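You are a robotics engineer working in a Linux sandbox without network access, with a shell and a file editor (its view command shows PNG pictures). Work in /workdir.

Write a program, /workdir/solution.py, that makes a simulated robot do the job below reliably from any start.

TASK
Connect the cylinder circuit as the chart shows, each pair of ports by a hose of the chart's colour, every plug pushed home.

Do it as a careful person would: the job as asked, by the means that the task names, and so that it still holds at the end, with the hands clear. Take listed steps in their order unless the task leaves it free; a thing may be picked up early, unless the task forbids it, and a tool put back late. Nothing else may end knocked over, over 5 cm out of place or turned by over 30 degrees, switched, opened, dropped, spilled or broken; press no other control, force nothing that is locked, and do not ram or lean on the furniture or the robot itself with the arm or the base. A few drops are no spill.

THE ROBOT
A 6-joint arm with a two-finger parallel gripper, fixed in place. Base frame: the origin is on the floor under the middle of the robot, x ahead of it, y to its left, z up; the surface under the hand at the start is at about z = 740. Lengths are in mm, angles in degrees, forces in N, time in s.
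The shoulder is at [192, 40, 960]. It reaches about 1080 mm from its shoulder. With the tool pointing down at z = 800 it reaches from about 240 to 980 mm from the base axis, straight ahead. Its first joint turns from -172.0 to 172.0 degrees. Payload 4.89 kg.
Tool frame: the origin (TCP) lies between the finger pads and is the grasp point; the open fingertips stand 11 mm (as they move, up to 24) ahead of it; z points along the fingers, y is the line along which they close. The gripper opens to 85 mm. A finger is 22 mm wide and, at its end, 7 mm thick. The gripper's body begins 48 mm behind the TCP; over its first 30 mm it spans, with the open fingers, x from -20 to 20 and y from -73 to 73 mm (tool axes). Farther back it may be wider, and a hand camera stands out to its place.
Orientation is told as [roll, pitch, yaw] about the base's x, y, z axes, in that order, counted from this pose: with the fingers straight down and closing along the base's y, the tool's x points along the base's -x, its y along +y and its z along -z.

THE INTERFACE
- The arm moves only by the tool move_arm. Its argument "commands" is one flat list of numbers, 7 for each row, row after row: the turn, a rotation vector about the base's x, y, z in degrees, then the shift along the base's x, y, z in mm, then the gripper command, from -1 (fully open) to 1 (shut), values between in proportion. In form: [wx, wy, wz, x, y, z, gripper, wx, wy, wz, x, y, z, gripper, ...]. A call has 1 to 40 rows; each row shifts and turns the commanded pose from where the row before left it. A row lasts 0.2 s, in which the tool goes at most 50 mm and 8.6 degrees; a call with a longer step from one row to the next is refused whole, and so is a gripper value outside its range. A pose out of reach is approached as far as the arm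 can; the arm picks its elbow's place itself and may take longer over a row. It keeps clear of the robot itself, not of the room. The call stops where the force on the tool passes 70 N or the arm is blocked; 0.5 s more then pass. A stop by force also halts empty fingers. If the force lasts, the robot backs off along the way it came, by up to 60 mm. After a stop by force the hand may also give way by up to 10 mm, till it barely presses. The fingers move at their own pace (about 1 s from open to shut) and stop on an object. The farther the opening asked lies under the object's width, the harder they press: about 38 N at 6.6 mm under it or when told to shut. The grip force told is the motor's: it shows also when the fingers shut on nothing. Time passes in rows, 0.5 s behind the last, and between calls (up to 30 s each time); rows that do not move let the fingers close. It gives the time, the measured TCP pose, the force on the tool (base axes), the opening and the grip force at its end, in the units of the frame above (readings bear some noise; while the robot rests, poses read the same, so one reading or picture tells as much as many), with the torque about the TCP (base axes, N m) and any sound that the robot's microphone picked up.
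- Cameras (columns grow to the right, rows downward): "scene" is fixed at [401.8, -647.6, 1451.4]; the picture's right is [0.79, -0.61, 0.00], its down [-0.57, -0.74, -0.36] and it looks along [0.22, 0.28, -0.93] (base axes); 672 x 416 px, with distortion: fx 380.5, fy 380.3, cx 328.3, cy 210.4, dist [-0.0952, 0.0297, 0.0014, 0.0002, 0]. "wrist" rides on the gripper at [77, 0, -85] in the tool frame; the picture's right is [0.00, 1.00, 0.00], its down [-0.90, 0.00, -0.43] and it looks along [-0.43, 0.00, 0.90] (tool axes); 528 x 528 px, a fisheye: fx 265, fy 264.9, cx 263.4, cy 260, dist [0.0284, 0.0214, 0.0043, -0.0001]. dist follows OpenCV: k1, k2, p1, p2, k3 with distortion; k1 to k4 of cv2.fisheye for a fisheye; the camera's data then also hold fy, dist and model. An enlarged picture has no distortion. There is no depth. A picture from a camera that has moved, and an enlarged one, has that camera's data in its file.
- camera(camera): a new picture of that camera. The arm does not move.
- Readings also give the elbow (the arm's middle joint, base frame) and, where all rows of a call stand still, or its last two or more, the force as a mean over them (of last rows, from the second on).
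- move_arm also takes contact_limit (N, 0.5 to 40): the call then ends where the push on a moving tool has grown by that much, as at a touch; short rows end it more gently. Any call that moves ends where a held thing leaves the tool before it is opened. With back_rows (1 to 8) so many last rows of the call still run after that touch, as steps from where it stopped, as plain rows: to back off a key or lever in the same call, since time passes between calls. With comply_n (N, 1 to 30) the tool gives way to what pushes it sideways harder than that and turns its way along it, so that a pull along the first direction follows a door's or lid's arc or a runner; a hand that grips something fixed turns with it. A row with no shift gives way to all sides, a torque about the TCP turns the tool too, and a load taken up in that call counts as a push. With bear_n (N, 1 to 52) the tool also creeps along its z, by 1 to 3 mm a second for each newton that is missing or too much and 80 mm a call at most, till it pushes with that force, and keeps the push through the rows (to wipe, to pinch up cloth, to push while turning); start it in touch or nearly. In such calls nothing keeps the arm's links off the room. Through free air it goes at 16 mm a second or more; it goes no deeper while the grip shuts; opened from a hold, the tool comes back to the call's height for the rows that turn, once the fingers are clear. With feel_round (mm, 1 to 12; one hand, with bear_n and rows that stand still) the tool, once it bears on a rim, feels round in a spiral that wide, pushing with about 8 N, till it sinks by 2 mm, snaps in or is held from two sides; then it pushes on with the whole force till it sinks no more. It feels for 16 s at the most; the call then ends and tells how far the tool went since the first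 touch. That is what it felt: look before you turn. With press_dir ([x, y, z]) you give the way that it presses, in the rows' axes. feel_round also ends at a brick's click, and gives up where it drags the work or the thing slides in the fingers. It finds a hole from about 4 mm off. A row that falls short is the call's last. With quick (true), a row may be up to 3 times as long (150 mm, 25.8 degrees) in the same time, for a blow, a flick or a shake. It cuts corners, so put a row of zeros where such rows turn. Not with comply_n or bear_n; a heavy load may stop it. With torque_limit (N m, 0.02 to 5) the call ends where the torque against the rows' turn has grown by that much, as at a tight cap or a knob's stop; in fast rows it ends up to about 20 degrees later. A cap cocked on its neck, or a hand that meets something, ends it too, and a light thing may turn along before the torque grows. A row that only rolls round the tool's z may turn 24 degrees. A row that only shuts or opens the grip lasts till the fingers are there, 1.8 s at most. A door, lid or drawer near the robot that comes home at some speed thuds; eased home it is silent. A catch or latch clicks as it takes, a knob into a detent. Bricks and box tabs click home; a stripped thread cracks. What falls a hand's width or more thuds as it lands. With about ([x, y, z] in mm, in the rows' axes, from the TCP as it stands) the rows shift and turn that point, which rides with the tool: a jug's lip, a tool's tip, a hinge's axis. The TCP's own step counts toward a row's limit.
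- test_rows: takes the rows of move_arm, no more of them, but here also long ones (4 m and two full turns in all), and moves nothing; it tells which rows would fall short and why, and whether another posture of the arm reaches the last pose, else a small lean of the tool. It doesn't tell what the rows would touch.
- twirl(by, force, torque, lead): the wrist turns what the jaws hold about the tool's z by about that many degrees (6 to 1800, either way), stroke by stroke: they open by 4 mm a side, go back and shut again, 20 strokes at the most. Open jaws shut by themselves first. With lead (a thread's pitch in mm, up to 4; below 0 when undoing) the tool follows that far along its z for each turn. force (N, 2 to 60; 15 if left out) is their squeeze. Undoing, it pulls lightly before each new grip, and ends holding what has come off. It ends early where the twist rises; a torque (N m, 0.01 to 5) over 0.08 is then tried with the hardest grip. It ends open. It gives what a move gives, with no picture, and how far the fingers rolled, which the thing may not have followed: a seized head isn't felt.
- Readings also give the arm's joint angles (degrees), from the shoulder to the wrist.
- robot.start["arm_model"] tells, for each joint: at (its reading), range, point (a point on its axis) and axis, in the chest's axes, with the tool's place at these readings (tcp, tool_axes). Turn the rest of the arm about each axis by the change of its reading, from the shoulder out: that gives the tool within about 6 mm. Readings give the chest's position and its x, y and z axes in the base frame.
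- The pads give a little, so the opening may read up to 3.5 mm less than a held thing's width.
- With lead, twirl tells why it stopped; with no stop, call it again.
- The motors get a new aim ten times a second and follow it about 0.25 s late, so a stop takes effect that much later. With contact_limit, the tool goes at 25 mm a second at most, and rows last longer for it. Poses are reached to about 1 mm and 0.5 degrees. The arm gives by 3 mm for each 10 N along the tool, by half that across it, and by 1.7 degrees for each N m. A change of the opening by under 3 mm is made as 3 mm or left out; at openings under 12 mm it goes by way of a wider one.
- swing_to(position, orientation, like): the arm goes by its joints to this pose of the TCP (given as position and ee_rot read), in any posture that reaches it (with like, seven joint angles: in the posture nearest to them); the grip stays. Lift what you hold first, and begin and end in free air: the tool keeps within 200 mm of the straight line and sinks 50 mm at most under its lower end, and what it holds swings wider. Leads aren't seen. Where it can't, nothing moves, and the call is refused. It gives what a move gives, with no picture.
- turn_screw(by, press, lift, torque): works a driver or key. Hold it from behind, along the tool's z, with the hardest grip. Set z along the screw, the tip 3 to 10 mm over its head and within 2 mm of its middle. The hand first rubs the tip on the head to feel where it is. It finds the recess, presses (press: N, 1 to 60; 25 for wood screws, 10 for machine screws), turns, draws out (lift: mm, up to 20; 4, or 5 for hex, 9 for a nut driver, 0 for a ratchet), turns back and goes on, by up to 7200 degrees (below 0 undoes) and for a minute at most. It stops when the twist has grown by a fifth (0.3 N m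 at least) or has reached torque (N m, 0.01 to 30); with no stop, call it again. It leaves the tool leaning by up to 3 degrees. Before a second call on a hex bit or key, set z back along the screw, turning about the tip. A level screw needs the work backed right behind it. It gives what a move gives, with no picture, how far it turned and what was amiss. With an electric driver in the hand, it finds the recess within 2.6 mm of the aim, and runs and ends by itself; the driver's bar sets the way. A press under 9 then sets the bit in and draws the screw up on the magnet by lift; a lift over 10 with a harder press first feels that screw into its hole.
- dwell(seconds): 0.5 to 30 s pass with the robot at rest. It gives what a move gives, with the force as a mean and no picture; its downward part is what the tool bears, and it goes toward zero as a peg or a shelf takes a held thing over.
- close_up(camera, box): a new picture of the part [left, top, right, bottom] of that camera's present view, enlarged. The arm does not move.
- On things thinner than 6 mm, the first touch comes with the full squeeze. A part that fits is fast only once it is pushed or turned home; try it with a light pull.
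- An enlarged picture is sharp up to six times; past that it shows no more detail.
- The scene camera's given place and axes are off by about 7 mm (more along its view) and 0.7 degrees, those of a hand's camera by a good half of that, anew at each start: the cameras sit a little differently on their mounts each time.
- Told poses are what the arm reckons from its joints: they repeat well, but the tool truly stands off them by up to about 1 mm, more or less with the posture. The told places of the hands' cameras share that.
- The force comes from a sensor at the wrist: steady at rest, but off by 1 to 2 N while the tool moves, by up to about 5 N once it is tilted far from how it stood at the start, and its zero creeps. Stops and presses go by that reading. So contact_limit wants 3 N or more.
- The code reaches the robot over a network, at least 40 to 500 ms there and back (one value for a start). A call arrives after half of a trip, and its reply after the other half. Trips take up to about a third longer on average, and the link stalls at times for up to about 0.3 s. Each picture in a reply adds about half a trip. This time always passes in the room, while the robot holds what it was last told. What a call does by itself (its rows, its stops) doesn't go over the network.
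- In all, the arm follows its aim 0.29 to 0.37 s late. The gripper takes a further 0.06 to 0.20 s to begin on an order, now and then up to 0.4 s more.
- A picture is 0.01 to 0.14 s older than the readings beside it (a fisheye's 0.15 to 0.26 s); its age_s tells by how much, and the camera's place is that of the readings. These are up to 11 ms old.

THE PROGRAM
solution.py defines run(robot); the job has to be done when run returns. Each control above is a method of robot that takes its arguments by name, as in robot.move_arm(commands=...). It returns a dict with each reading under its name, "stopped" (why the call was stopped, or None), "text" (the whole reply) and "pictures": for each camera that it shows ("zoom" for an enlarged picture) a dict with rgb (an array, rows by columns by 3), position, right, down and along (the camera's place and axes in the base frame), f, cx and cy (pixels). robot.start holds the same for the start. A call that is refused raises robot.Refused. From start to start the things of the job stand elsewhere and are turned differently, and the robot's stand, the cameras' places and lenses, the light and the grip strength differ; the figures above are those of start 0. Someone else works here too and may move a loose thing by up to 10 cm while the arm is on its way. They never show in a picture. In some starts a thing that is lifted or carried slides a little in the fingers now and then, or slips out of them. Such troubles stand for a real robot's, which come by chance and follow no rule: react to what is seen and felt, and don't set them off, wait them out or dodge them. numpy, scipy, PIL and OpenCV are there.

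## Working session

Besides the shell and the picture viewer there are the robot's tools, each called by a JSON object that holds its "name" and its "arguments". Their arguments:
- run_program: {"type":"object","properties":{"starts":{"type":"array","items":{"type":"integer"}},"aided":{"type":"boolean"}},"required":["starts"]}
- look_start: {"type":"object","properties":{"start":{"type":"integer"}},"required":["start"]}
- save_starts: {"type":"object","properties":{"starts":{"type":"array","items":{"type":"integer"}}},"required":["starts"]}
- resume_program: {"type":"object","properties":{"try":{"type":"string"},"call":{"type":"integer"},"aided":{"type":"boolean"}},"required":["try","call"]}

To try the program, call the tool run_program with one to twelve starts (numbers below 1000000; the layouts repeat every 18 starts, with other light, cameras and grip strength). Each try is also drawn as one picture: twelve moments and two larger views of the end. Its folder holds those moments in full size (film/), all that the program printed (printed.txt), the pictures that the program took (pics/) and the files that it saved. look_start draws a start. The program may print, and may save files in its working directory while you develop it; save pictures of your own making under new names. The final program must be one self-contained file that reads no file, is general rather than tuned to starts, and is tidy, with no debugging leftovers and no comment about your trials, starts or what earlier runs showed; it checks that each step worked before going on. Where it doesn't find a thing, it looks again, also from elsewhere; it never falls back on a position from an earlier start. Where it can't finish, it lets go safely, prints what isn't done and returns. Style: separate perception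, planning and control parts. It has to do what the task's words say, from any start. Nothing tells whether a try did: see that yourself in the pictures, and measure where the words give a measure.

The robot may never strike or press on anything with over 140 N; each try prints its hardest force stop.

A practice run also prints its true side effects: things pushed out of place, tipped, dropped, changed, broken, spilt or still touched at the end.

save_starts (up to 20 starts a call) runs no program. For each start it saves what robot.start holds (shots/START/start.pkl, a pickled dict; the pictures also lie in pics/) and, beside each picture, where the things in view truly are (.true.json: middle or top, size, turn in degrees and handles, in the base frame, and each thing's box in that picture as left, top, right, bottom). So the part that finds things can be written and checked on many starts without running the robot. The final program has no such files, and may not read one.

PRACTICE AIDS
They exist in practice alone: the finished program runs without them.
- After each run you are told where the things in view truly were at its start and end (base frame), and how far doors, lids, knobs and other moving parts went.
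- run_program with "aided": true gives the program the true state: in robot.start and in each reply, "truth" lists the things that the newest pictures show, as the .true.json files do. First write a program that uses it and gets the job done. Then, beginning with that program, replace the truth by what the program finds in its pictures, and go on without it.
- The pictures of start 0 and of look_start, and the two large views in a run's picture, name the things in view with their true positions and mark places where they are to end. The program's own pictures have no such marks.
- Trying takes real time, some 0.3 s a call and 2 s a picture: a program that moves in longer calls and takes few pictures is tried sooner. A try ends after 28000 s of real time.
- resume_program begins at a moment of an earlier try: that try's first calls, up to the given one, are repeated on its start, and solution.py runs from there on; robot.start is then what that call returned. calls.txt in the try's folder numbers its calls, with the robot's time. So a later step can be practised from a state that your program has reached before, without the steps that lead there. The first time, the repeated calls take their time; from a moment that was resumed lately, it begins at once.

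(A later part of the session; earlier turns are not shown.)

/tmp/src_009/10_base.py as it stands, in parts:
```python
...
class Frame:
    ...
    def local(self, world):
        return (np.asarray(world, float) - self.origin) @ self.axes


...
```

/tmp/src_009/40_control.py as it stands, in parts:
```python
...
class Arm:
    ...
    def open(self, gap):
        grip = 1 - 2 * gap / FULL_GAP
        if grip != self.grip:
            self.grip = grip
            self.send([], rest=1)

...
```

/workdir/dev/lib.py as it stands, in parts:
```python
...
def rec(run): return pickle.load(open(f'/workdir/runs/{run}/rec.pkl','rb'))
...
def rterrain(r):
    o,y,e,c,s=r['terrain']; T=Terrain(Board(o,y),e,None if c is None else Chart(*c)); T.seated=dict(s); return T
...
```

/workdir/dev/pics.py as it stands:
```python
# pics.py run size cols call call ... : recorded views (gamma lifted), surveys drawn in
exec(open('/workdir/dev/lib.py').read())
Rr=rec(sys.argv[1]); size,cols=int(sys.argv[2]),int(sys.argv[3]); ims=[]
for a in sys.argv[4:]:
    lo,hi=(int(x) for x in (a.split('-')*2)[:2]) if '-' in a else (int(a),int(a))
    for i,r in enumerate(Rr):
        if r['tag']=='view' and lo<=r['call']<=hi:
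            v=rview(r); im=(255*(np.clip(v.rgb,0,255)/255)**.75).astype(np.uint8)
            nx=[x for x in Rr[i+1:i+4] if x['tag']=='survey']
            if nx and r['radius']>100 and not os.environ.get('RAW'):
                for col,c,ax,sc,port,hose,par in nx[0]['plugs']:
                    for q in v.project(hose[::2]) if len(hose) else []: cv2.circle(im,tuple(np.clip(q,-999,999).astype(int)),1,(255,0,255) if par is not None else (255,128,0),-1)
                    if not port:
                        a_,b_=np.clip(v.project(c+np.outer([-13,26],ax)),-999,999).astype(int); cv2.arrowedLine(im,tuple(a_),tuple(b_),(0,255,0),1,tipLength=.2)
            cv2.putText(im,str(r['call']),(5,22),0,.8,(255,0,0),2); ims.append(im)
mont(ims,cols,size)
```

```bash
cd /workdir; dev/lg 009_start2 0 330 170 | grep -vE "^ ?[0-9]+ [0-9]+ \[" | head -120
```

```text
 14 19 board Board(origin=array([ 468.8, -398.3, 788.2]), yaw=np.float64(-135.02837629977427)) [-2.8 -3.2 -6.2 -0.5 0.2 -0.5] [-192. 0.]
 18 26 chart 7 [ -3.6 217.2 -48.2]
 24 36 survey [-300. 40. -45.] blu[-291.7 -161.6 -41.7] h-3 e3 s0.79 L0.86|blu[-288.3 -117.9 -41.6] h-5 e-4 s0.78 L0.86|blu[-234.7 -72.1 -41.7] h-21 e-1 s0.76 L0.71|blu[-
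 30 49 survey [300. 40. -45.] blu[ 274.5 -115.6 -41.6] h-164 e0 s0.74 L0.69|blu[263.5 -72.9 -41.4] h-164 e0 s0.73 L0.69|yel[274.7 50.4 -40. ] h-170 e10 s0.67 L0.81|yel[28
 30 49 ===== ('valve 1', 'P2', 'blue')
 36 60 survey [-316.7 -15.4 -46.3] blu[-291.5 -161.5 -41.5] h-5 e-1 s0.84 L0.94|blu[-288.1 -117.9 -41.6] h-6 e-2 s0.82 L0.94|blu[-234.5 -72.1 -41.8] h-21 e-1 s0.80 L0.82|
 40 70 fit 2 blu[-234.6 -71.9 -41.6] h-20 e0 s0.85 L0.82 TRUE-est [-0.7 -0.3 0.3] yaw 113.0 tilt 90
 44 82 fit 3 blu[-234.5 -72.1 -41.6] h-20 e1 s0.85 L0.82 TRUE-est [-0.8 -0.1 0.3] yaw 113.0 tilt 90
 44 82 take lean 40 back 0 gap 27 cost 0.2 rpy [ 0. 50.9 24.9] q [-18.7 49.8 80. 88.1 122.3 -30.9]
 48 89 held 14.1 [ 0.6 0. -0.1]
 49 89 hold lean 39.2 dtip [-0.6 -0.2 -0. ] s0.51
 51 94 hold lean 40.4 dtip [-0. 0.5 0.2] s0.58
 52 94 push valve 1 h 5 ring-model [-0.2 0.2] TRUE-est [-0.5 0.6 0.3] yaw -131.0 tilt 1
 64 115 survey [-129.8 -13. -22.7] blu[-292.8 -161.5 -42.3] h-3 e2 s0.82 L0.33|blu[-289.3 -117.7 -42.1] h-4 e1 s0.79 L0.33
 64 115 SETBACK the other end of the blue hose is not found
 72 127 survey [-107. 2. -14.8] blu[-288.8 -118. -41.6] h-2 e7 s0.73 L0.47|blu[-292. -161.4 -41.4] h0 e9 s0.53 L0.47
 72 127 SETBACK the other end of the blue hose is not found
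 79 140 survey [-106.7 4. -15.3] blu[-289.2 -118.2 -42.8] h-4 e0 s0.83 L0.35|blu[-292.5 -161.9 -42.5] h-3 e1 s0.73 L0.35
 79 140 SETBACK the other end of the blue hose is not found
 86 150 survey [-106.7 2.1 -14.6] blu[-292.5 -161.9 -42.2] h-2 e4 s0.85 L0.44|blu[-289.1 -118.2 -42.1] h-3 e4 s0.83 L0.44
 86 150 SETBACK the other end of the blue hose is not found
 93 161 survey [-105.3 0.8 -23.9] blu[-289. -118. -41.9] h-3 e5 s0.84|blu[-292.2 -161.5 -41.7] h-2 e5 s0.71
 93 161 SETBACK the other end of the blue hose is not found
 100 172 survey [-107. 2. -15.4] blu[-288.8 -118.1 -42.3] h-4 e0 s0.83 L0.36|blu[-292.1 -161.8 -42.2] h-4 e-1 s0.74 L0.36
 100 172 SETBACK the other end of the blue hose is not found
 107 185 survey [-106.7 2.2 -14.6] blu[-289.1 -118.1 -42.2] h-3 e1 s0.80 L0.34|blu[-292.5 -161.9 -42.2] h-3 e4 s0.73 L0.34
 107 185 SETBACK the other end of the blue hose is not found
 108 188 ===== ('A', 'valve 4', 'black')
 114 198 survey [-316.8 86.4 -46.7] bla[-221.4 54.3 -42.8] h-7 e0 s0.64
 118 208 fit 2 bla[-221.8 53.3 -42.1] h-8 e-4 s0.55 TRUE-est [-0.2 0.6 1.1] yaw -51.0 tilt 90
 121 218 fit 3 bla[-221.7 53.8 -42.3] h-6 e-5 s0.58 TRUE-est [-0.4 -0. 1.3] yaw -51.0 tilt 90
 121 218 take lean 40 back 0 gap 27 cost 0.2 rpy [ 0. 45. 36.8] q [-22.9 54.7 70.2 98.1 127.6 -50.3]
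 125 225 held 14.1 [-0.1 0. 0.3]
 126 225 hold lean 45.8 dtip [-0.4 3.7 -0. ] s0.52
 128 232 hold lean 47.9 dtip [ 0.3 -0.4 0.1] s0.53
 129 232 push A h 15 ring-model [-0.3 0.1] TRUE-est [ 0.4 -0.1 0.5] yaw -118.0 tilt 0
 164 283 hold lean 55.1 dtip [0.1 5.5 1.9] s0.24
 165 283 push A h 15 ring-model [0.5 0.1] 
 245 405 PUT DOWN at [-239.3 140.3 -37.6]
 253 416 survey [-239.3 140.3 -37.6] bla[-236.8 114.8 -42.6] h-23 e-2 s0.59 L0.66|bla[-253.4 132.8 -36.8] h39 e-2 s0.49 L0.66
 257 428 fit 2 bla[-236.5 114.2 -42.2] h-29 e-3 s0.50 L0.66 TRUE-est [-0.2 0.7 1.1] yaw -38.0 tilt 92
 260 437 fit 3 bla[-236.3 114.5 -42. ] h-27 e-2 s0.58 L0.66 TRUE-est [-0.4 0.3 0.9] yaw -38.0 tilt 92
 260 437 take lean 40 back 0 gap 27 cost 4.6 rpy [-9.3 45.5 -0. ] q [-26.6 74.1 27.8 62.9 117.3 -20.7]
 264 444 held 14.1 [-0.6 0. 0.7]
 265 444 hold lean 44.9 dtip [ 0.1 1.1 -1.4] s0.44
 267 450 hold lean 46.2 dtip [-0.1 0.8 -0.1] s0.52
 268 450 push A h 5 ring-model [0.2 0. ] TRUE-est [ 0.3 -1.4 0.8] yaw -129.0 tilt 3
 285 479 hold lean 42.1 dtip [-1.5 -0.6 1.5] s0.49
 286 479 push A h 5 ring-model [0.3 0.1] TRUE-est [-0.7 -0.2 -0.1] yaw -129.0 tilt 5
 298 503 survey [-196.9 124.2 -19.7] bla[-174.9 86.2 -23.6] h88 e-40 s0.55 L0.66>A
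 302 514 fit 2 bla[-174.4 86.3 -22.5] h84 e-36 s0.57 L0.66>A TRUE-est [-0.9 -1.6 1.7] yaw -149.0 tilt 59
 305 524 fit 3 bla[-172.7 85.7 -22.6] h85 e-35 s0.54 L0.66>A TRUE-est [ 1. -0.3 0.8] yaw -151.0 tilt 62
 305 524 take lean 40 back 0 gap 27 cost 6.3 rpy [ 0. 13.9 129.2] q [ -40.1 37.7 101.6 153. 92.6 -169.6]
 309 531 held 14.1 [ 0.3 0. -0.1]
 310 531 hold lean 47.8 dtip [-1.1 4. -0.2] s0.55
 312 547 HEARD pop
 314 551 PUT DOWN at [-260.2 119.3 -39.6]
 322 565 review: open ['A', 'B', 'P1', 'P2', 'P3', 'green 1', 'green 2', 'red 1', 'red 2', 'valve 12', 'valve 14', 'valve 2', 'valve 4'] LOST ['A']
 328 575 survey [-260.2 119.3 -39.6] bla[-258.8 122.3 -42.9] h132 e0 s0.63|bla[-255.5 249.6 -43. ] h144 e0 s0.61
```

```bash
cd /workdir; dev/lg 009_start2 129 150 170; python3 dev/pics.py 009_start2 500 3 60-64 68-72
```

```text
 129 232 push A h 15 ring-model [-0.3 0.1] TRUE-est [ 0.4 -0.1 0.5] yaw -118.0 tilt 0
 130 234 [0.3 0. 6.5] [-2. -0.2 1.9] 14.1 
 131 237 [ 0.2 0.1 -4.5] [-2.5 0.6 8.4] 14.1 
 132 239 [-0.2 0.1 -9.2] [-4.8 4.1 25.2] 14.1 
 133 240 [ 0.2 -0.2 -10.5] [-4.9 4.1 25.6] 14.1 
 134 241 [ 0.5 -0.1 -11.9] [-5.4 4. 25.7] 14.1 
 135 243 [ 0.6 -0.3 -14.2] [-3.6 5.2 25.9] 14.1 
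 136 244 [ 0.6 -0.2 -15.5] [-3.3 5.7 26.2] 14.1 
 137 245 [ 0.8 -0.2 -17.3] [-3.7 5.5 26.3] 14.1 
 138 246 [ 0.6 -0.1 -19.3] [-3.1 2.9 25.1] 14.1 
 139 247 [ 0.4 -0.1 -19.3] [-6.2 5.2 30.9] 14.1 
 140 249 [0.7 0.2 2.3] [-2.2 -0.1 1.6] 14.1 
 141 250 [1.4 0.4 7.4] [-2. -0.1 1.4] 14.1 
 142 253 [ 1.4 -0.2 -6.8] [-2. -0. 1.9] 14.1 
 143 255 [ 0.9 -0.3 -12.9] [-3.2 1.7 8.3] 14.1 
 144 256 [ 0.8 -0.1 -15.4] [-2.8 0.7 6.8] 14.1 
 145 257 [ 0.8 -0.1 -16.3] [-4.8 0.6 9.5] 14.1 
 146 258 [ 0.8 -0. -16.7] [-3.3 1.8 12.1] 14.1 
 147 259 [ 0.6 -0. -16.9] [-3.9 2.7 15. ] 14.1 
 148 260 [ 0.8 -0.2 -17.7] [-4.2 3.6 19.4] 14.1 
 149 262 [ 0.6 -0.1 -19.3] [-4.7 3.7 18.6] 14.1 
 150 263 [ 0.5 -0.1 -19.4] [-5.5 4.9 23.3] 14.1 
```

View /workdir/dev/o.png

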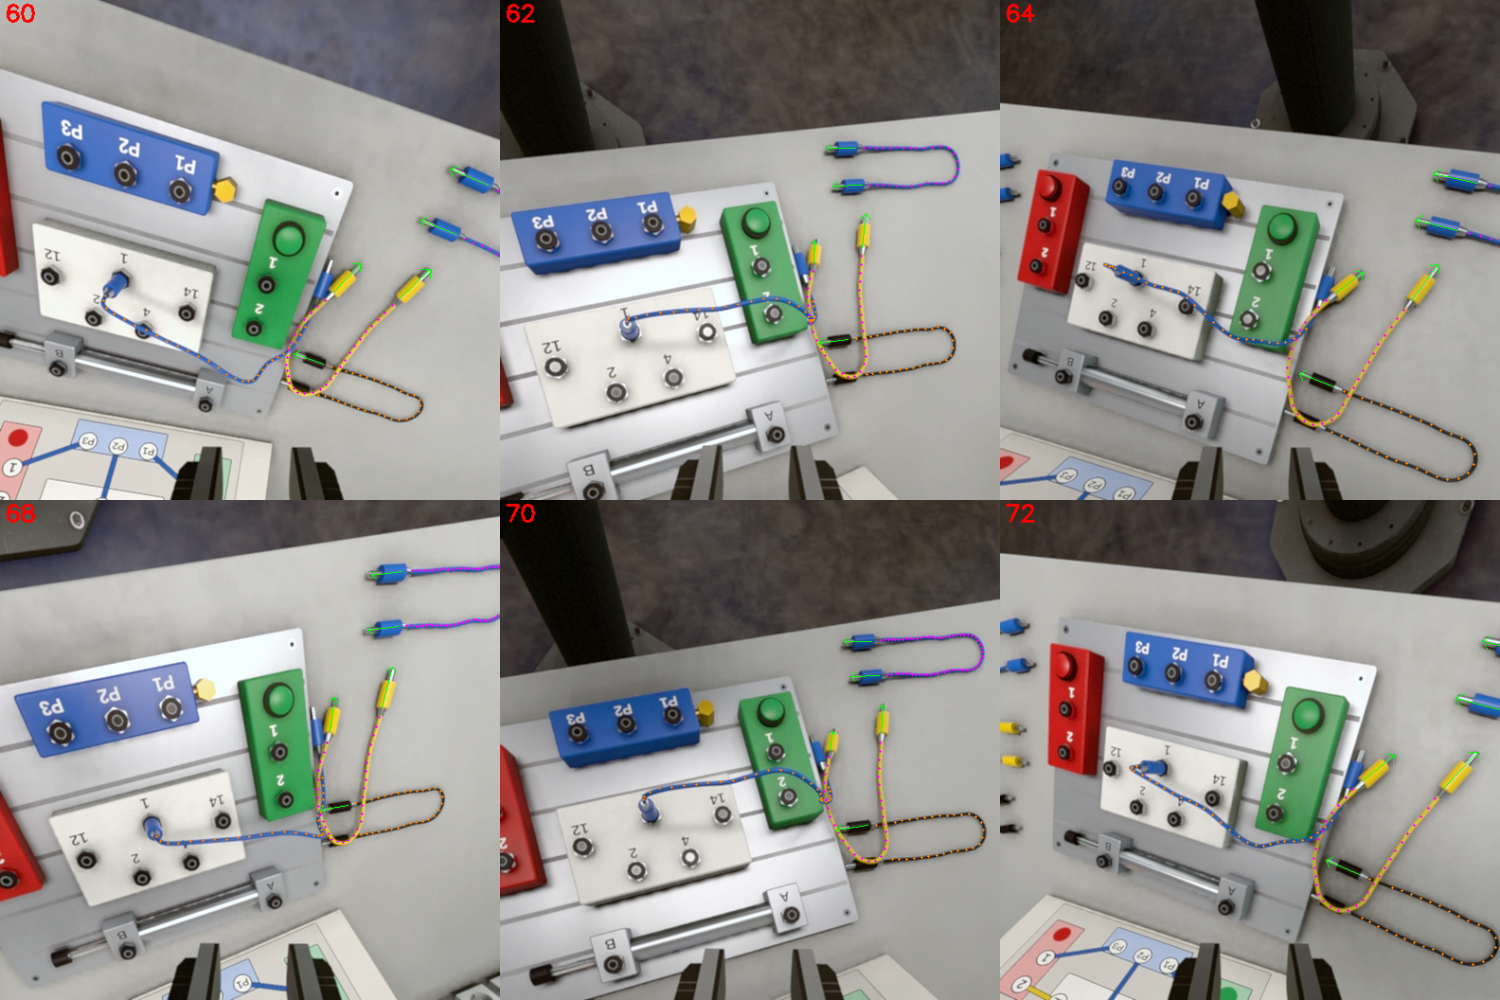

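```bash
cd /workdir; for r in 009_start0 009_start1 009_start2 009_start12; do echo == $r; sed -E 's/ +/ /g' runs/$r/log.txt | awk '/ push /{if(l)print l; l=$1" "$4" "$5" "$6" "$7":"; n=0; next} /HEARD snap/{l=l" SNAP"; next} /^ ?[0-9]+ [0-9]+ \[/{gsub(/[][]/," "); n++; if(n>1 && n<9) l=l sprintf(" (%.0f|%.0f %.0f %.0f)",$5,$6,$7,$8)} END{print l}' | cut -c1-170; done
```

```text
== 009_start0
51 valve 1 h -15: (-5|-2 -2 8) SNAP (-13|-2 -1 12) (-13|-2 -2 6)
78 P2 h -105 ring-model: (-5|-0 1 4) SNAP (-14|2 -1 9) (-14|-0 -0 2)
105 A h 14 ring-model: (-7|-4 -0 7) (-9|-3 3 20) (-9|-3 4 23) SNAP (-13|-2 5 18) (-13|-2 3 10)
135 valve 4 h -65: (-4|-1 4 6) (-9|-1 4 16) SNAP (-13|-1 5 13) (-13|-2 4 4)
163 B h 174 ring-model: (-4|-0 -1 5) (-10|-1 -6 16) SNAP (-13|-1 -5 12) (-13|-1 -3 6)
192 valve 2 h -25: (-4|-1 4 7) SNAP (-14|-1 2 11) (-13|-0 -0 6)
219 green 2 h 14: (-4|-3 2 9) SNAP (-13|-1 2 13) (-13|-0 0 8)
246 valve 14 h -75: (-4|-1 1 4) (-9|1 0 17) SNAP (-13|0 1 13) (-14|-0 0 6)
274 red 2 h 164: (-4|1 -4 6) (-9|1 -7 17) SNAP (-13|-2 -8 15) (-13|-2 -5 5)
303 valve 12 h -85: (-5|-1 1 5) (-10|1 1 16) SNAP (-14|-0 1 11) (-13|-0 1 3)
331 green 1 h -5: (-5|-2 2 8) SNAP (-13|-2 3 12) (-13|-2 1 7)
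358 P1 h -85 ring-model: (-4|-0 0 4) SNAP (-14|0 1 9) (-14|-0 1 3)
384 red 1 h -175: (-5|-1 -3 6) SNAP (-14|1 -4 11) (-14|-1 -2 4)
412 P3 h -105 ring-model: (-4|-0 -0 4) (-10|-0 -1 15) SNAP (-14|-1 0 11) (-14|-2 1 3)
== 009_start1
51 valve 1 h -15: (-2|3 1 -2) (5|2 1 -3) (7|3 1 -3) (-1|2 1 -2) (5|3 1 -3) (7|3 0 -3) (0|3 1 -2)
63 valve 1 h -15: (-6|6 3 2) SNAP (-13|5 3 8) (-13|4 0 4)
90 P2 h -85 ring-model: (-4|3 -3 3) SNAP (-13|2 -2 8) (-13|0 -2 4)
117 A h -15 ring-model: (-4|3 2 4) (-9|4 3 14) SNAP (-13|4 3 9) (-13|4 2 5)
146 valve 4 h 14: (-4|0 4 6) SNAP (-13|3 4 10) (-13|3 4 5)
173 B h -165 ring-model: (-2|-0 0 0) (5|-0 0 -1) (7|-1 0 -1) (-4|-2 0 6) (-9|-2 -3 16) SNAP (-13|-3 -2 12) (-13|-3 -0 5)
250 valve 2 h -25: (-4|5 1 3) SNAP (-13|6 3 8) (-13|4 -0 4)
276 green 2 h 34: (-4|0 4 6) SNAP (-13|-1 4 12) (-13|-0 3 6)
327 valve 14 h -95: (-0|-0 -3 -4) (5|-0 -3 -5) (7|-0 -3 -5) (-4|1 0 1) (-8|1 0 14) SNAP (-13|1 0 10) (-13|1 0 4)
358 red 2 h -155: (-1|-0 0 -1) (5|-0 1 -1) (7|-0 1 -1) (-4|-2 -1 6) SNAP (-13|-1 -1 11) (-13|-1 0 5)
389 valve 12 h -145: (-4|0 -0 6) (-9|1 -2 18) SNAP (-13|1 -2 14) (-13|0 -1 8)
417 green 1 h -5: (-4|1 4 5) SNAP (-13|1 7 11) (-13|1 3 4)
444 P1 h -75 ring-model: (-0|3 -3 -3) (5|2 -3 -5) (7|1 -3 -5) (-4|2 -2 2) SNAP (-12|2 -2 8) (-12|2 -2 1)
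474 red 1 h -175: (-4|1 -1 7) SNAP (-13|2 1 12) (-13|1 -1 7)
502 P3 h -105 ring-model: (-1|2 -1 -1) (5|-1 -2 -4) (7|-1 -2 -4) (-4|-4 -1 4) SNAP (-13|-4 -0 9) (-13|-3 1 4)
612 B h 14 ring-model: (-4|-1 4 5) SNAP (-13|-2 5 10) (-13|-1 6 7)
== 009_start2
52 valve 1 h 5: (-7|-3 1 5) SNAP (-13|-2 2 11) (-13|-3 1 6)
129 A h 15 ring-model: (-4|-2 1 8) (-9|-5 4 25) (-10|-5 4 26) (-12|-5 4 26) (-14|-4 5 26) (-16|-3 6 26) (-17|-4 6 26)
165 A h 15 ring-model: (-8|-2 0 2) (-15|-2 0 2) (-17|-2 0 2) (-18|-2 0 4) (-18|-3 2 10) (-18|-3 -1 12) (-18|-3 2 17)
268 A h 5 ring-model: (-4|-5 1 8) (-8|-5 2 25) (-8|-5 2 28) (-9|-6 3 30) (1|-2 0 2) (7|-3 0 1) (-4|-4 -1 6)
286 A h 5 ring-model: (-4|-3 3 8) SNAP (-13|-4 4 12) (-13|-4 2 8)
344 A h 35 ring-model: (-4|-2 1 7) SNAP (-13|-4 2 10) (-13|-3 1 6)
473 B h -164 ring-model: (-4|-3 2 4) (-9|-3 1 17) SNAP (-13|-4 2 12) (-13|-4 3 6)
508 valve 2 h -34: (-4|-2 4 7) SNAP (-13|-2 8 14) (-13|-1 7 8)
584 green 2 h -74: (-4|0 4 8) (-9|1 1 21) (-10|0 2 22) SNAP (-14|-1 -0 17) (-14|-2 -2 11)
614 valve 14 h -14: (-4|-4 4 10) SNAP (-13|-6 4 17) (-13|-7 4 10)
641 red 2 h -154: (-4|2 1 6) SNAP (-13|0 -0 10) (-13|1 -0 6)
669 valve 12 h -104: (-4|3 1 7) SNAP (-14|2 1 10) (-14|1 2 7)
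697 green 1 h -24: (-4|-3 3 8) SNAP (-13|-4 4 16) (-13|-4 2 9)
724 P1 h -34 ring-model: (-4|1 4 10) SNAP (-13|-3 6 15) (-13|-3 4 6)
750 red 1 h -174: (-5|-2 -0 6) SNAP (-13|0 -0 10) (-13|-2 3 4)
778 P3 h -54 ring-model: (-4|-2 4 8) SNAP (-13|-2 5 15) (-13|-2 4 8)
828 P2 h 95 ring-model: (-5|-0 1 7) (-10|-1 0 20) SNAP (-14|-0 1 13) (-14|-1 1 6)
877 valve 4 h 95: (-4|-0 2 6) SNAP (-13|-1 1 10) (-13|-0 2 6)
== 009_start12
51 valve 1 h 24: (-4|0 -2 9) SNAP (-13|-0 -3 12) (-13|0 -3 8)
78 P2 h -85 ring-model: (-4|3 3 7) (-9|3 3 19) SNAP (-13|3 1 13) (-13|2 1 8)
132 A h -5 ring-model: (-4|1 0 9) (-9|2 3 19) SNAP (-13|2 2 15) (-13|1 1 10)
185 valve 4 h 14: (-4|2 1 10) (-9|1 4 22) SNAP (-13|1 3 17) (-13|3 1 9)
213 B h -175 ring-model: (-4|2 -2 4) (-9|2 -5 16) SNAP (-13|2 -5 11) (-13|2 -3 6)
265 valve 2 h -35: (-4|1 1 9) (-9|5 4 21) SNAP (-13|3 2 16) (-13|3 2 11)
293 green 2 h 24: (-4|1 1 8) SNAP (-13|2 3 14) (-13|3 2 9)
320 valve 14 h -105: (-1|6 -1 12) (1|3 1 0) (7|2 1 -0) (-4|3 1 6) (-9|4 1 18) SNAP (-13|2 1 13) (-13|2 1 7)
374 red 2 h -155: (-4|5 -2 4) (-9|6 -3 15) SNAP (-13|4 -3 12) (-13|5 -2 6)
402 valve 12 h -75: (-4|2 2 9) (-9|3 3 20) SNAP (-13|5 3 16) (-13|3 5 11)
438 green 1 h -35: (-4|2 -1 10) (-9|3 1 21) SNAP (-13|2 0 15) (-13|0 1 12)
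468 P1 h -85 ring-model: (-4|2 1 7) SNAP (-13|2 2 10) (-13|2 1 8)
495 red 1 h -175: (-4|4 -4 4) SNAP (-13|4 -5 7) (-13|4 -4 4)
522 P3 h -115 ring-model: (-4|5 -2 6) (-9|6 -2 18) SNAP (-13|6 -2 14) (-13|5 -2 7)
556 P2 h -85 ring-model: (-4|3 1 7) (-9|4 2 18) SNAP (-13|4 1 16) (-13|2 1 7)
```

```bash
cd /workdir; dev/lg 009_start2 330 900 150 | grep -vE "^ ?[0-9]+ [0-9]+ \[|hold lean| held | fit 2|push" | awk '!(/SETBACK/ && $0~prev) {print} {}' | cut -c1-150 | head -70
```

```text
 335 596 fit 3 bla[-258.9 122.3 -42.9] h132 e-1 s0.61 TRUE-est [-0.8 -0.7 1.7] yaw -94.0 tilt 90
 335 596 take lean 45 back 0 gap 27 cost 0.8 rpy [ 0. 45.3 170.4] q [-42.4 50.1 107.9 198.4 67.4 155.6]
 356 646 survey [-161.3 93.3 -22.4] bla[-214.3 106.3 -39.5] h137 e-13 s0.53 L0.66>A
 363 668 fit 3 bla[-215.6 106.4 -39.1] h134 e-22 s0.49 L0.66>A TRUE-est [ 1.8 -0.8 2.8] yaw 128.0 tilt 70
 363 668 take lean 45 back 0 gap 27 cost 11.7 rpy [ 9. 39.1 172.6] q [-42.4 45.7 112. 195.8 76.7 152.8]
 373 685 survey [-166.5 117. -21.7] bla[-214.7 107.5 -39.3] h131 e-20 s0.50 L0.62>A
 380 704 fit 3 bla[-216.1 106.6 -39. ] h130 e-23 s0.48 L0.62>A TRUE-est [ 1.5 -0.4 1.7] yaw 125.0 tilt 71
 380 704 take lean 40 back 0 gap 27 cost 7.1 rpy [ 7.7 30.4 177.1] q [-41.9 42.9 108. 179.9 77.8 146.2]
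 390 720 survey [-166.7 117.6 -21.6] bla[-214.5 107.6 -38.8] h130 e-20 s0.52 L0.60>A
 397 739 fit 3 bla[-214.9 107.9 -38.7] h128 e-10 s0.48 L0.60>A TRUE-est [ 0.3 -1.9 0.9] yaw 123.0 tilt 72
 397 739 take lean 35 back 0 gap 27 cost 10.6 rpy [ 8.6 38.2 178. ] q [-43.9 45.1 111.1 191.8 72.7 146.7]
 407 755 survey [-166.6 117.7 -21.4] bla[-214.1 107.5 -38.8] h131 e-19 s0.53 L0.69>A
 414 774 fit 3 bla[-215.1 107.6 -38.7] h128 e-12 s0.47 L0.69>A TRUE-est [ 0.5 -1.5 1. ] yaw 121.0 tilt 72
 414 774 take lean 50 back 0 gap 27 cost 8.7 rpy [ 7.5 25.4 175.4] q [-40.7 41.7 105.9 172.8 81.6 147.4]
 424 790 survey [-166.4 117.6 -21.4] bla[-214.1 106.3 -39.2] h129 e-17 s0.51 L0.62>A
 431 809 fit 3 bla[-215.3 107.2 -38.6] h128 e-9 s0.48 L0.62>A TRUE-est [ 0.8 -1.2 0.7] yaw 123.0 tilt 72
 431 809 take lean 40 back 0 gap 27 cost 11.7 rpy [ 8.6 37.1 177.4] q [-43.5 44.9 110.9 190.7 73.9 147.2]
 441 826 survey [-166.3 117. -21.6] bla[-214.7 107.1 -38.6] h129 e-23 s0.54 L0.64>A
 448 846 fit 3 bla[-215. 107.3 -38.3] h128 e-9 s0.50 L0.64>A TRUE-est [ 0.4 -1.3 0.5] yaw 122.0 tilt 73
 448 846 take lean 50 back 0 gap 27 cost 11.5 rpy [ 8.4 33.6 171.2] q [-41.2 43.6 110. 186.9 80.2 153. ]
 452 851 ===== ('B', 'valve 2', 'black')
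 458 862 survey [384. 168.3 -45.7] bla[287. 154.5 -43.1] h-159 e0 s0.65 L0.82|bla[302.8 113.5 -43. ] h-158 e0 s0.64 L0.82
 465 878 fit 3 bla[303. 113.3 -42.6] h-156 e-3 s0.62 L0.82 
 465 878 take lean 50 back 0 gap 27 cost 3.0 rpy [ -0.1 41.1 -102.3] q [-83.2 77.6 18. 56.2 77.6 14.7]
 486 913 survey [199.3 147.6 -23.6] 
 493 929 survey [128.6 146.2 -15.6] bla[197. 142.9 -38.9] h-45 e-12 s0.48 L0.46>B
 500 949 fit 3 bla[200.5 144.6 -39.3] h-64 e-15 s0.51 L0.46>B 
 500 949 take lean 50 back 0 gap 27 cost 7.0 rpy [18.6 15. 8.9] q [-67.3 61.1 49.2 88.3 99.3 -71.9]
 514 974 ===== ('green 2', 'valve 14', 'yellow')
 520 984 survey [-400.7 -31.7 -45.1] 
 527 996 survey [-300. -60. -45.] yel[-213.1 77.5 -36.2] h-145 e-9 s0.57|yel[-204.6 59.2 -33.1] h-154 e-6 s0.54
 533 1006 survey [-300. 160. -45.] yel[-204.6 59.6 -34.1] h-157 e-30 s0.59
 539 1020 survey [300. -60. -45.] yel[274.6 50. -40.5] h-171 e-4 s0.64 L0.76|yel[281.4 6.6 -40.8] h-170 e3 s0.64 L0.76
 545 1032 survey [300. 160. -45.] yel[274.3 50.6 -41.4] h-169 e-1 s0.65 L0.73|yel[281.1 7.4 -42.3] h-170 e-3 s0.52 L0.73
 551 1046 survey [-164. 110.8 -26.7] yel[-204.7 59. -34.9] h-159 e-30 s0.67 L0.79|yel[-213.4 77.9 -38.6] h-144 e0 s0.61 L0.79
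 558 1065 fit 3 yel[-204.1 59.1 -34.7] h-158 e-26 s0.66 L0.79 TRUE-est [-0. 0.2 0.6] yaw -174.0 tilt 63
 558 1065 take lean 40 back 0 gap 27 cost 9.5 rpy [ -0.1 22.8 -112.5] q [-46. 40.8 91.8 123.1 69.2 64.7]
 568 1082 survey [-130.5 117.4 -19. ] yel[-206.6 62.1 -35.1] h-161 e-27 s0.68 L0.74|yel[-215.3 80. -37.8] h-147 e-21 s0.62 L0.74
 575 1099 fit 3 yel[-205.9 61.9 -35.2] h-160 e-27 s0.65 L0.74 TRUE-est [0.4 0.2 1.1] yaw -173.0 tilt 64
 575 1099 take lean 45 back 0 gap 27 cost 8.2 rpy [ -0.1 18.7 -115.2] q [-44.7 40.4 92.7 126.6 72.4 69.5]
 598 1140 survey [-171.5 55.7 -16.6] yel[-231.6 69.4 -40. ] h-165 e-4 s0.67 L0.82>green 2
 605 1157 fit 3 yel[-230.9 69.4 -40.6] h-164 e-6 s0.76 L0.82>green 2 TRUE-est [ 0.2 -0.4 0.6] yaw 158.0 tilt 84
 605 1157 take lean 50 back 0 gap 27 cost 2.0 rpy [ -8.5 34.1 -124.9] q [-47.6 46.3 84.5 112.8 59.5 69.7]
 620 1188 ===== ('red 2', 'valve 12', 'yellow')
 626 1200 survey [374.6 43.4 -46.4] yel[280.9 7.2 -41.8] h-170 e3 s0.70 L0.94|yel[274.2 50.8 -41.6] h-170 e1 s0.70 L0.94
 633 1220 fit 3 yel[281.3 6.6 -41.6] h-170 e-1 s0.75 L0.94 
 633 1220 take lean 40 back 0 gap 27 cost 0.2 rpy [ -0.1 48.3 -124.2] q [-92.1 55.7 65.9 77.9 66.7 22.6]
 653 1256 survey [224.3 35.7 -23.3] yel[230.5 60.1 -37.9] h98 e-24 s0.69 L0.91>red 2
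 660 1276 fit 3 yel[230.5 59.3 -38.3] h98 e-19 s0.76 L0.91>red 2 
 660 1276 take lean 40 back 0 gap 27 cost 0.2 rpy [ 0. 30.8 144.3] q [-84.9 39. 113.6 173.9 67.2 135.1]
 675 1308 ===== ('green 1', 'P1', 'blue')
 681 1317 survey [-182.8 63.1 -23.4] blu[-179.4 125. -26.7] h98 e-16 s0.74 L0.75>valve 1|blu[-288.3 -117.7 -41.4] h-7 e-5 s0.71
 689 1341 fit 3 blu[-288.3 -118.1 -41.7] h-4 e0 s0.86 TRUE-est [-0.2 -0.7 0.4] yaw 130.0 tilt 90
 689 1341 take lean 40 back 0 gap 27 cost 1.2 rpy [ 0.1 50.6 39.6] q [-10. 46.7 87.1 95.5 125.9 -36.6]
 709 1375 survey [-264.5 -77. -23.5] blu[-260.9 -144.2 -38.4] h-97 e-18 s0.66 L0.88>green 1|blu[-176.6 127.3 -26.7] h102 e-16 s0.64 L0.53>valve 1
 716 1398 fit 3 blu[-260.7 -144.2 -38.2] h-97 e-17 s0.86 L0.88>green 1 TRUE-est [-0.2 -0. 0.7] yaw 63.0 tilt 72
 716 1398 take lean 40 back 0 gap 27 cost 0.2 rpy [ -0.1 32.8 -52.6] q [-33.6 35. 100.9 104.6 79.9 16.1]
 730 1422 ===== ('red 1', 'P3', 'blue')
 736 1432 survey [361.4 -70.8 -46.2] blu[ 274.2 -116.2 -42.4] h-164 e0 s0.78 L0.89|blu[263.2 -73.5 -42.6] h-165 e0 s0.75 L0.89
 739 1443 fit 1 blu[ 273.9 -114.2 -39.9] h-161 e-2 s0.88 L0.89 TRUE-est [ 0.3 -1.6 -1.2] yaw 143.0 tilt 90
 742 1449 take lean 40 back 0 gap 27 cost 0.2 rpy [ -0.1 47.2 -116.7] q [-97.3 45.4 85.6 85.5 76. 13.5]
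 762 1483 survey [218. -53.2 -23.4] blu[214.3 -50.4 -37.9] h-63 e-18 s0.70 L0.85>red 1
 770 1505 fit 3 blu[214.4 -49.9 -37.9] h-63 e-18 s0.83 L0.85>red 1 TRUE-est [-0.1 0.4 0.5] yaw -115.0 tilt 72
 770 1505 take lean 50 back 0 gap 21 cost 4.5 rpy [25. 18.3 -1.3] q [-76.1 42.5 86.1 99.4 99.5 -68.3]
 790 1541 review: open ['P2', 'valve 4'] LOST []
 790 1541 ===== ('valve 1', 'P2', 'blue')
 796 1549 survey [-105.9 0.1 -23.9] blu[-176.6 127.7 -26.3] h101 e-24 s0.60
 804 1563 survey [-77.5 -36.4 70.6] blu[-176.2 127.5 -26.1] h102 e-25 s0.63
 811 1575 survey [-78.1 -34.9 67.3] blu[-176.2 127.8 -26.9] h101 e-26 s0.61 L0.49>valve 1
 818 1595 fit 3 blu[-176.1 126.4 -26.1] h100 e-18 s0.82 L0.49>valve 1 TRUE-est [ 0. -1. 0.6] yaw -52.0 tilt 71
```

```bash
cd /workdir; dev/lg 009_start12 80 560 150 | grep -vE "^ ?[0-9]+ [0-9]+ \[|hold lean| held | fit 2|push" | grep -E "take|PUT|HEARD|STOP|SETBACK|====|review"; python3 dev/pics.py 009_start12 375 4 320-400
```

```text
 85 182 ===== ('A', 'valve 4', 'black')
 100 218 take lean 40 back 0 gap 27 cost 4.2 rpy [-2.3 43.9 79.6] q [ -18.3 85.5 15.2 111.4 132.9 -103.1]
 108 235 PUT DOWN at [-240.4 120.1 -39.3]
 124 275 take lean 45 back 0 gap 27 cost 0.7 rpy [ 0.1 49.4 121.6] q [ -21.6 70.3 59.4 172.8 117.1 -154.1]
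 153 344 take lean 40 back 0 gap 27 cost 0.6 rpy [ -7.1 26.2 140. ] q [ -30.1 71.1 42.4 140.4 87.3 -171.1]
 161 359 PUT DOWN at [-239. 140. -39.5]
 176 393 take lean 35 back 0 gap 27 cost 0.3 rpy [ 0. 32.8 161.1] q [-30.1 66. 56.8 155.2 84. 170.6]
 192 430 ===== ('B', 'valve 2', 'black')
 205 462 take lean 40 back 0 gap 27 cost 0.2 rpy [ -0.1 50.4 -128.9] q [-77.6 76.1 26.1 65.1 53.1 38.4]
 233 524 take lean 40 back 0 gap 27 cost 1.1 rpy [-6.9 24.7 81.9] q [ -57.8 58. 69.1 150.6 100.2 -143.3]
 241 538 PUT DOWN at [300.4 140. -39.7]
 257 578 take lean 40 back 0 gap 27 cost 0.2 rpy [ 0.1 49.6 77.2] q [ -53.1 65.5 69.4 172. 125.5 -142.6]
 272 607 ===== ('green 2', 'valve 14', 'yellow')
 285 643 take lean 40 back 0 gap 27 cost 0.2 rpy [ 0.1 50.3 62. ] q [ -9.5 70. 42.4 91.4 136.8 -62.3]
 312 700 take lean 50 back 0 gap 27 cost 1.2 rpy [ -0.1 7.5 -91.3] q [-29.1 62.9 46. 105.3 83.4 62. ]
 330 735 ===== ('red 2', 'valve 12', 'yellow')
 344 772 take lean 70 back 1 gap 27 cost 7.7 rpy [ -7.4 19.4 133. ] q [-66. 44.3 95. 155.4 76.8 161.6]
 351 787 PUT DOWN at [240. -20.1 -40. ]
 366 818 take lean 50 back 0 gap 21 cost 2.7 rpy [ -0. 39.9 -33.9] q [-57.3 69.4 34.9 66.8 104.8 -18.3]
 382 851 HEARD pop, thud
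 394 876 take lean 50 back 0 gap 27 cost 10.6 rpy [30.9 7.2 -2.9] q [-63.1 59.1 53.4 82.2 80.7 -60.8]
 415 916 review: open ['P1', 'P2', 'P3', 'green 1', 'red 1'] LOST ['P2']
 415 916 ===== ('green 1', 'P1', 'blue')
 430 954 take lean 40 back 0 gap 27 cost 6.5 rpy [-11. 50.3 61.2] q [-10.2 82.1 21.4 98. 141. -74. ]
 459 1023 take lean 40 back 0 gap 27 cost 0.2 rpy [ 0. 33. 142.7] q [ -23.5 61.3 67.1 160.5 97.5 -168.3]
 474 1058 ===== ('red 1', 'P3', 'blue')
 487 1092 take lean 40 back 0 gap 27 cost 0.2 rpy [ -0.1 50.8 -103.5] q [-79.8 54.7 68.3 74.7 71.9 15.5]
 514 1147 take lean 45 back 0 gap 27 cost 2.1 rpy [ 14.8 25.9 -10.8] q [-59.4 52.7 65.8 90.1 98.5 -43.1]
 535 1187 review: open ['P2'] LOST []
 535 1187 ===== ('valve 1', 'P2', 'blue')
 548 1227 take lean 45 back 0 gap 27 cost 3.5 rpy [35.1 8.6 29. ] q [-55.6 62. 42.3 68.4 93.9 -80.6]
```

View /workdir/dev/o.png

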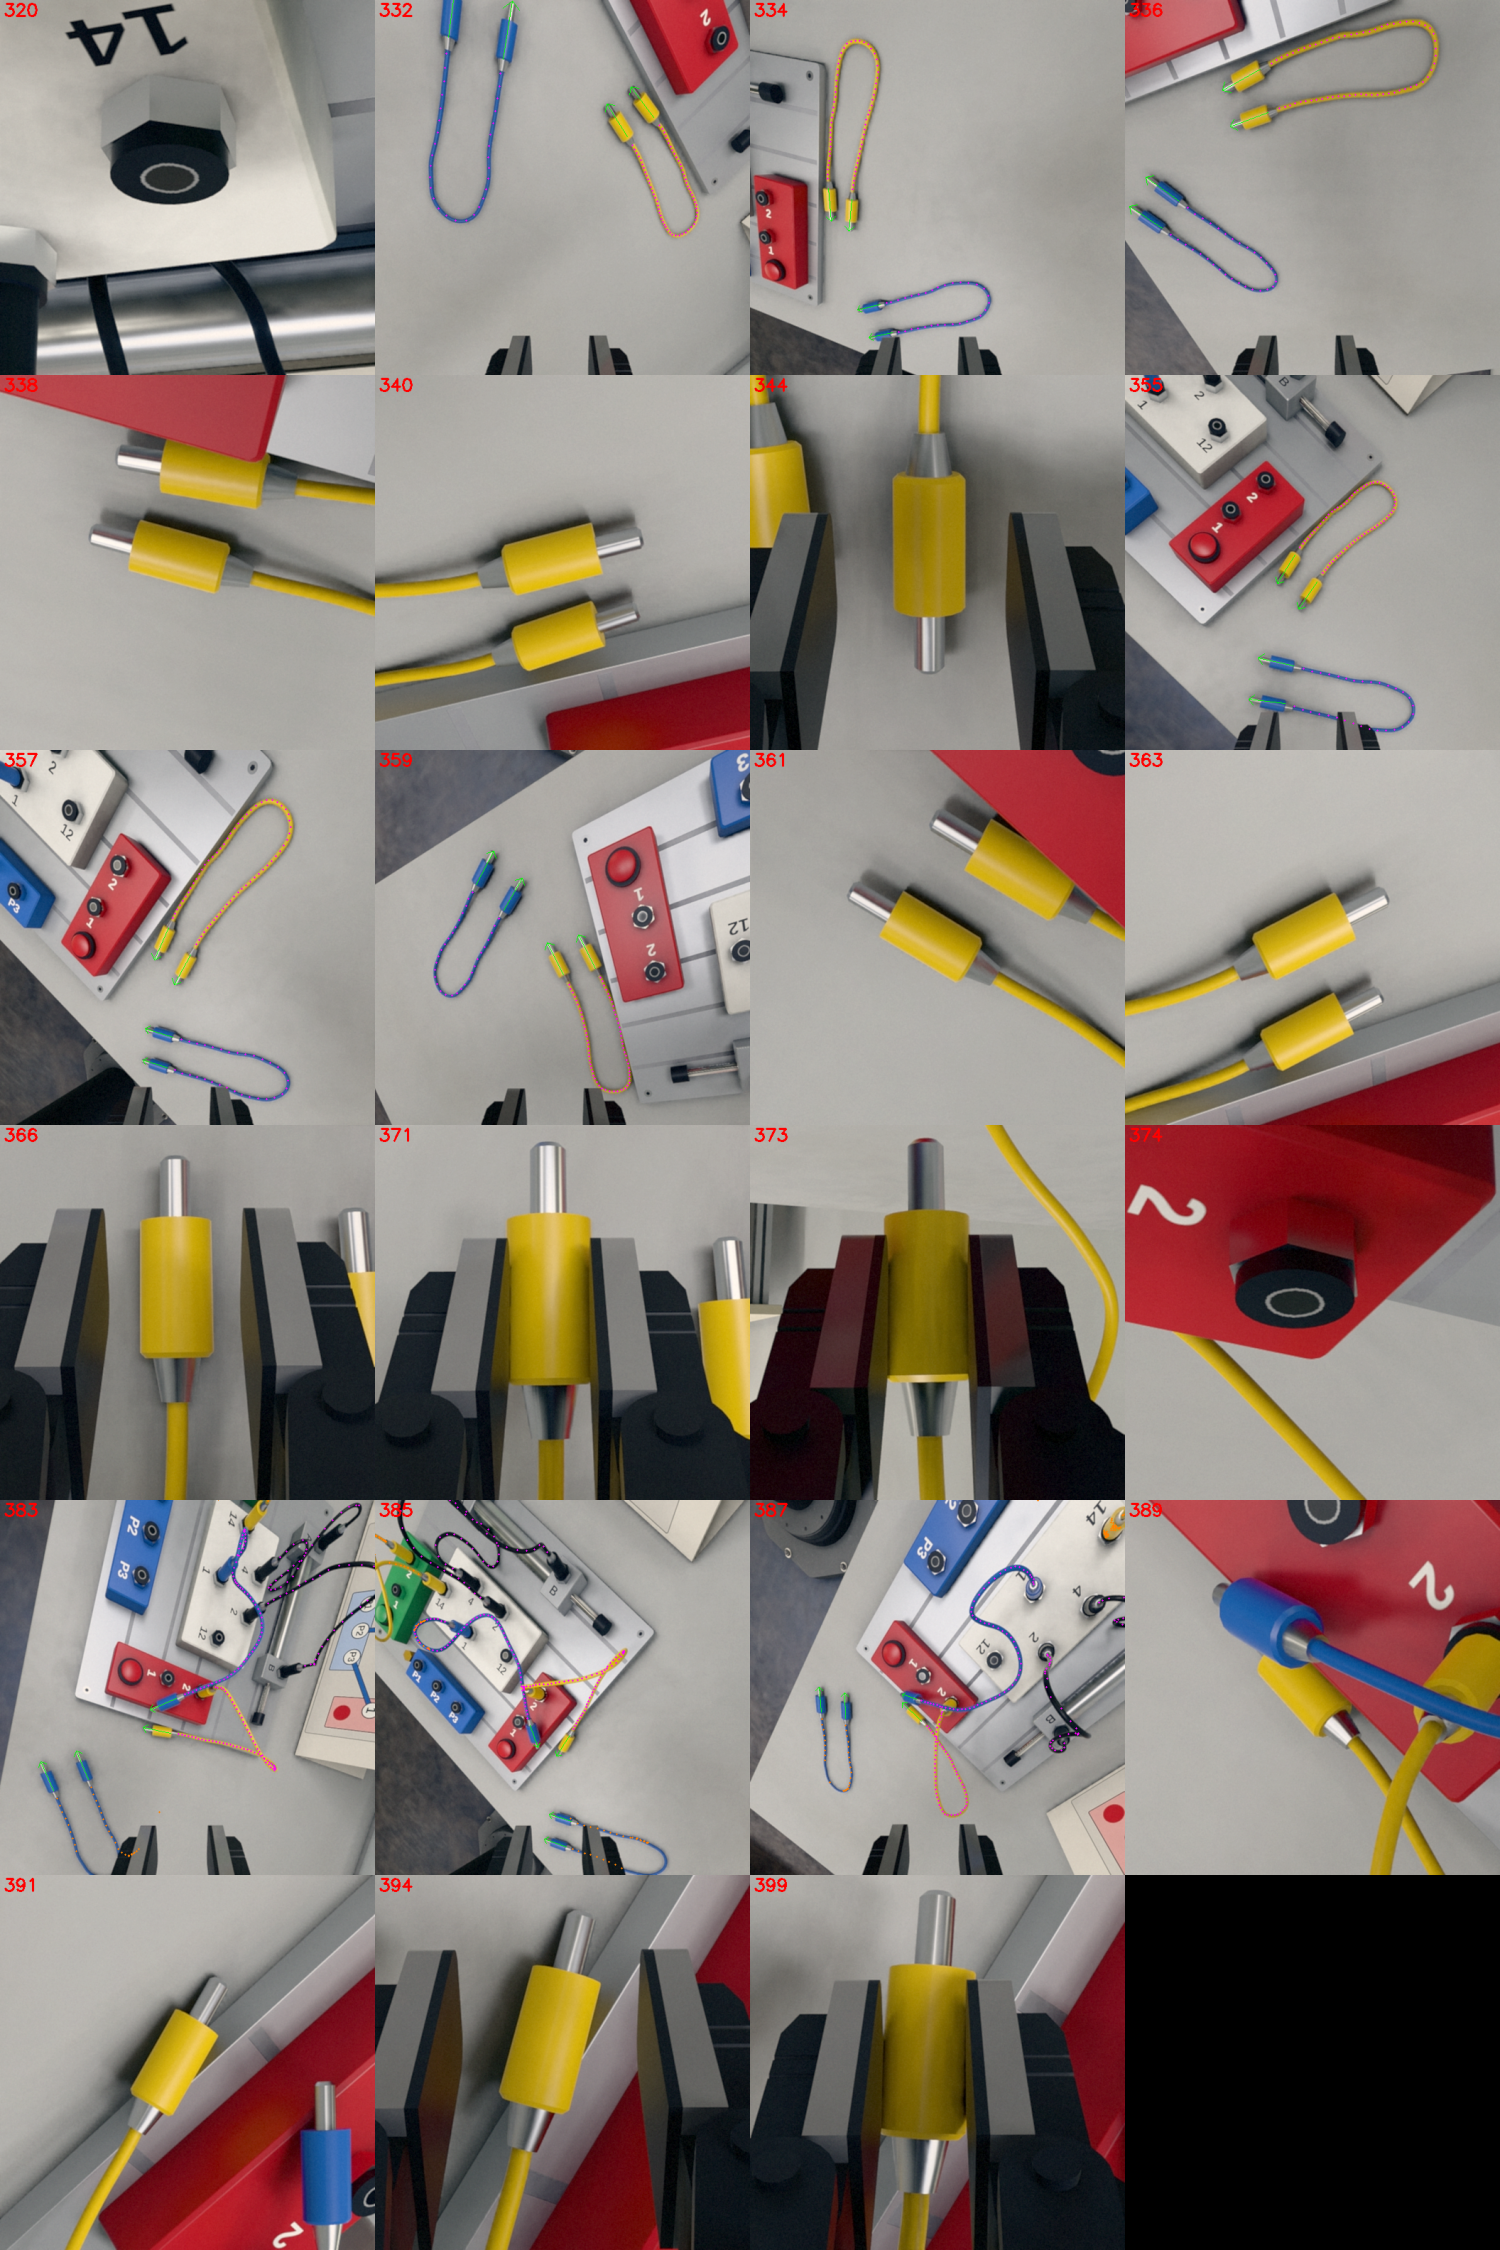

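```bash
cd /workdir; cat > dev/t_loops.py <<'E'
exec(open('/workdir/dev/lib.py').read())
import matplotlib
E
python3 -c "import matplotlib" 2>&1; cat > dev/t_loops.py <<'E'
exec(open('/workdir/dev/lib.py').read())
for run in sys.argv[1:]:
    R=rec(run); T=None; print(run); last={}
    for r in R:
        if r['tag']=='view': T=rterrain(r)
        if r['tag']=='survey':
            for col,c,ax,sc,port,hose,par in r['plugs']:
                if port and par is not None and r['plugs'][par][4] and port<r['plugs'][par][4]:
                    h=T.board.local(hose); k=(port,r['plugs'][par][4]); s='%d %s mid %s top %d'%(r['call'],k,h[len(h)//2].round(),h[:,2].max())
                    if k not in last or np.linalg.norm(last[k]-h[len(h)//2])>25: print('  ',s); last[k]=h[len(h)//2]
E
python3 dev/t_loops.py 009_start0 009_start12 | cut -c1-110; sed -n 378,384p runs/009_start12/calls.txt | cut -c1-300; nproc; free -g | head -2
```

```text
Traceback (most recent call last):
  File "<string>", line 1, in <module>
    import matplotlib
ModuleNotFoundError: No module named 'matplotlib'
009_start0
   231 ('A', 'valve 4') mid [-72.  35. 107.] top 121
   287 ('P2', 'valve 1') mid [ 94. -42.  -3.] top 62
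   343 ('green 2', 'valve 14') mid [-34.  10. -11.] top 66
   396 ('red 2', 'valve 12') mid [ 42. -65.  18.] top 67
009_start12
   305 ('A', 'valve 4') mid [-54. 106. -31.] top 59
   387 ('B', 'valve 2') mid [ 39.  83. 157.] top 159
   541 ('P1', 'green 1') mid [-104.  -62.  163.] top 163
   541 ('P3', 'red 1') mid [ 77. -50. 148.] top 148
   541 ('green 2', 'valve 14') mid [-43. -69.  64.] top 95
   541 ('red 2', 'valve 12') mid [12. 24. 85.] top 105
378 842.3 s move_arm
379 843.3 s move_arm
380 845.0 s move_arm
381 847.3 s move_arm
382 851.2 s move_arm
383 851.5 s close_up
384 855.3 s move_arm
2
               total        used        free      shared  buff/cache   available
Mem:               3           0           3           0           0           3
```

```bash
cd /workdir; python3 dev/pics.py 009_start2 375 4 352-363 482-486; grep -B1 -A3 " 363 " runs/009_start2/log.txt | cut -c1-120 | tail -3
```

```text
 365  671 SETBACK something is in the fingers' way
 373  685 survey [-166.5  117.   -21.7] bla[-214.7  107.5  -39.3] h131 e-20 s0.50 L0.62>A
 377  697   fit 2 bla[-217.5  105.3  -40.3] h125 e-19 s0.50 L0.62>A TRUE-est [2.8 0.7 2.9] yaw 125.0 tilt 71
```

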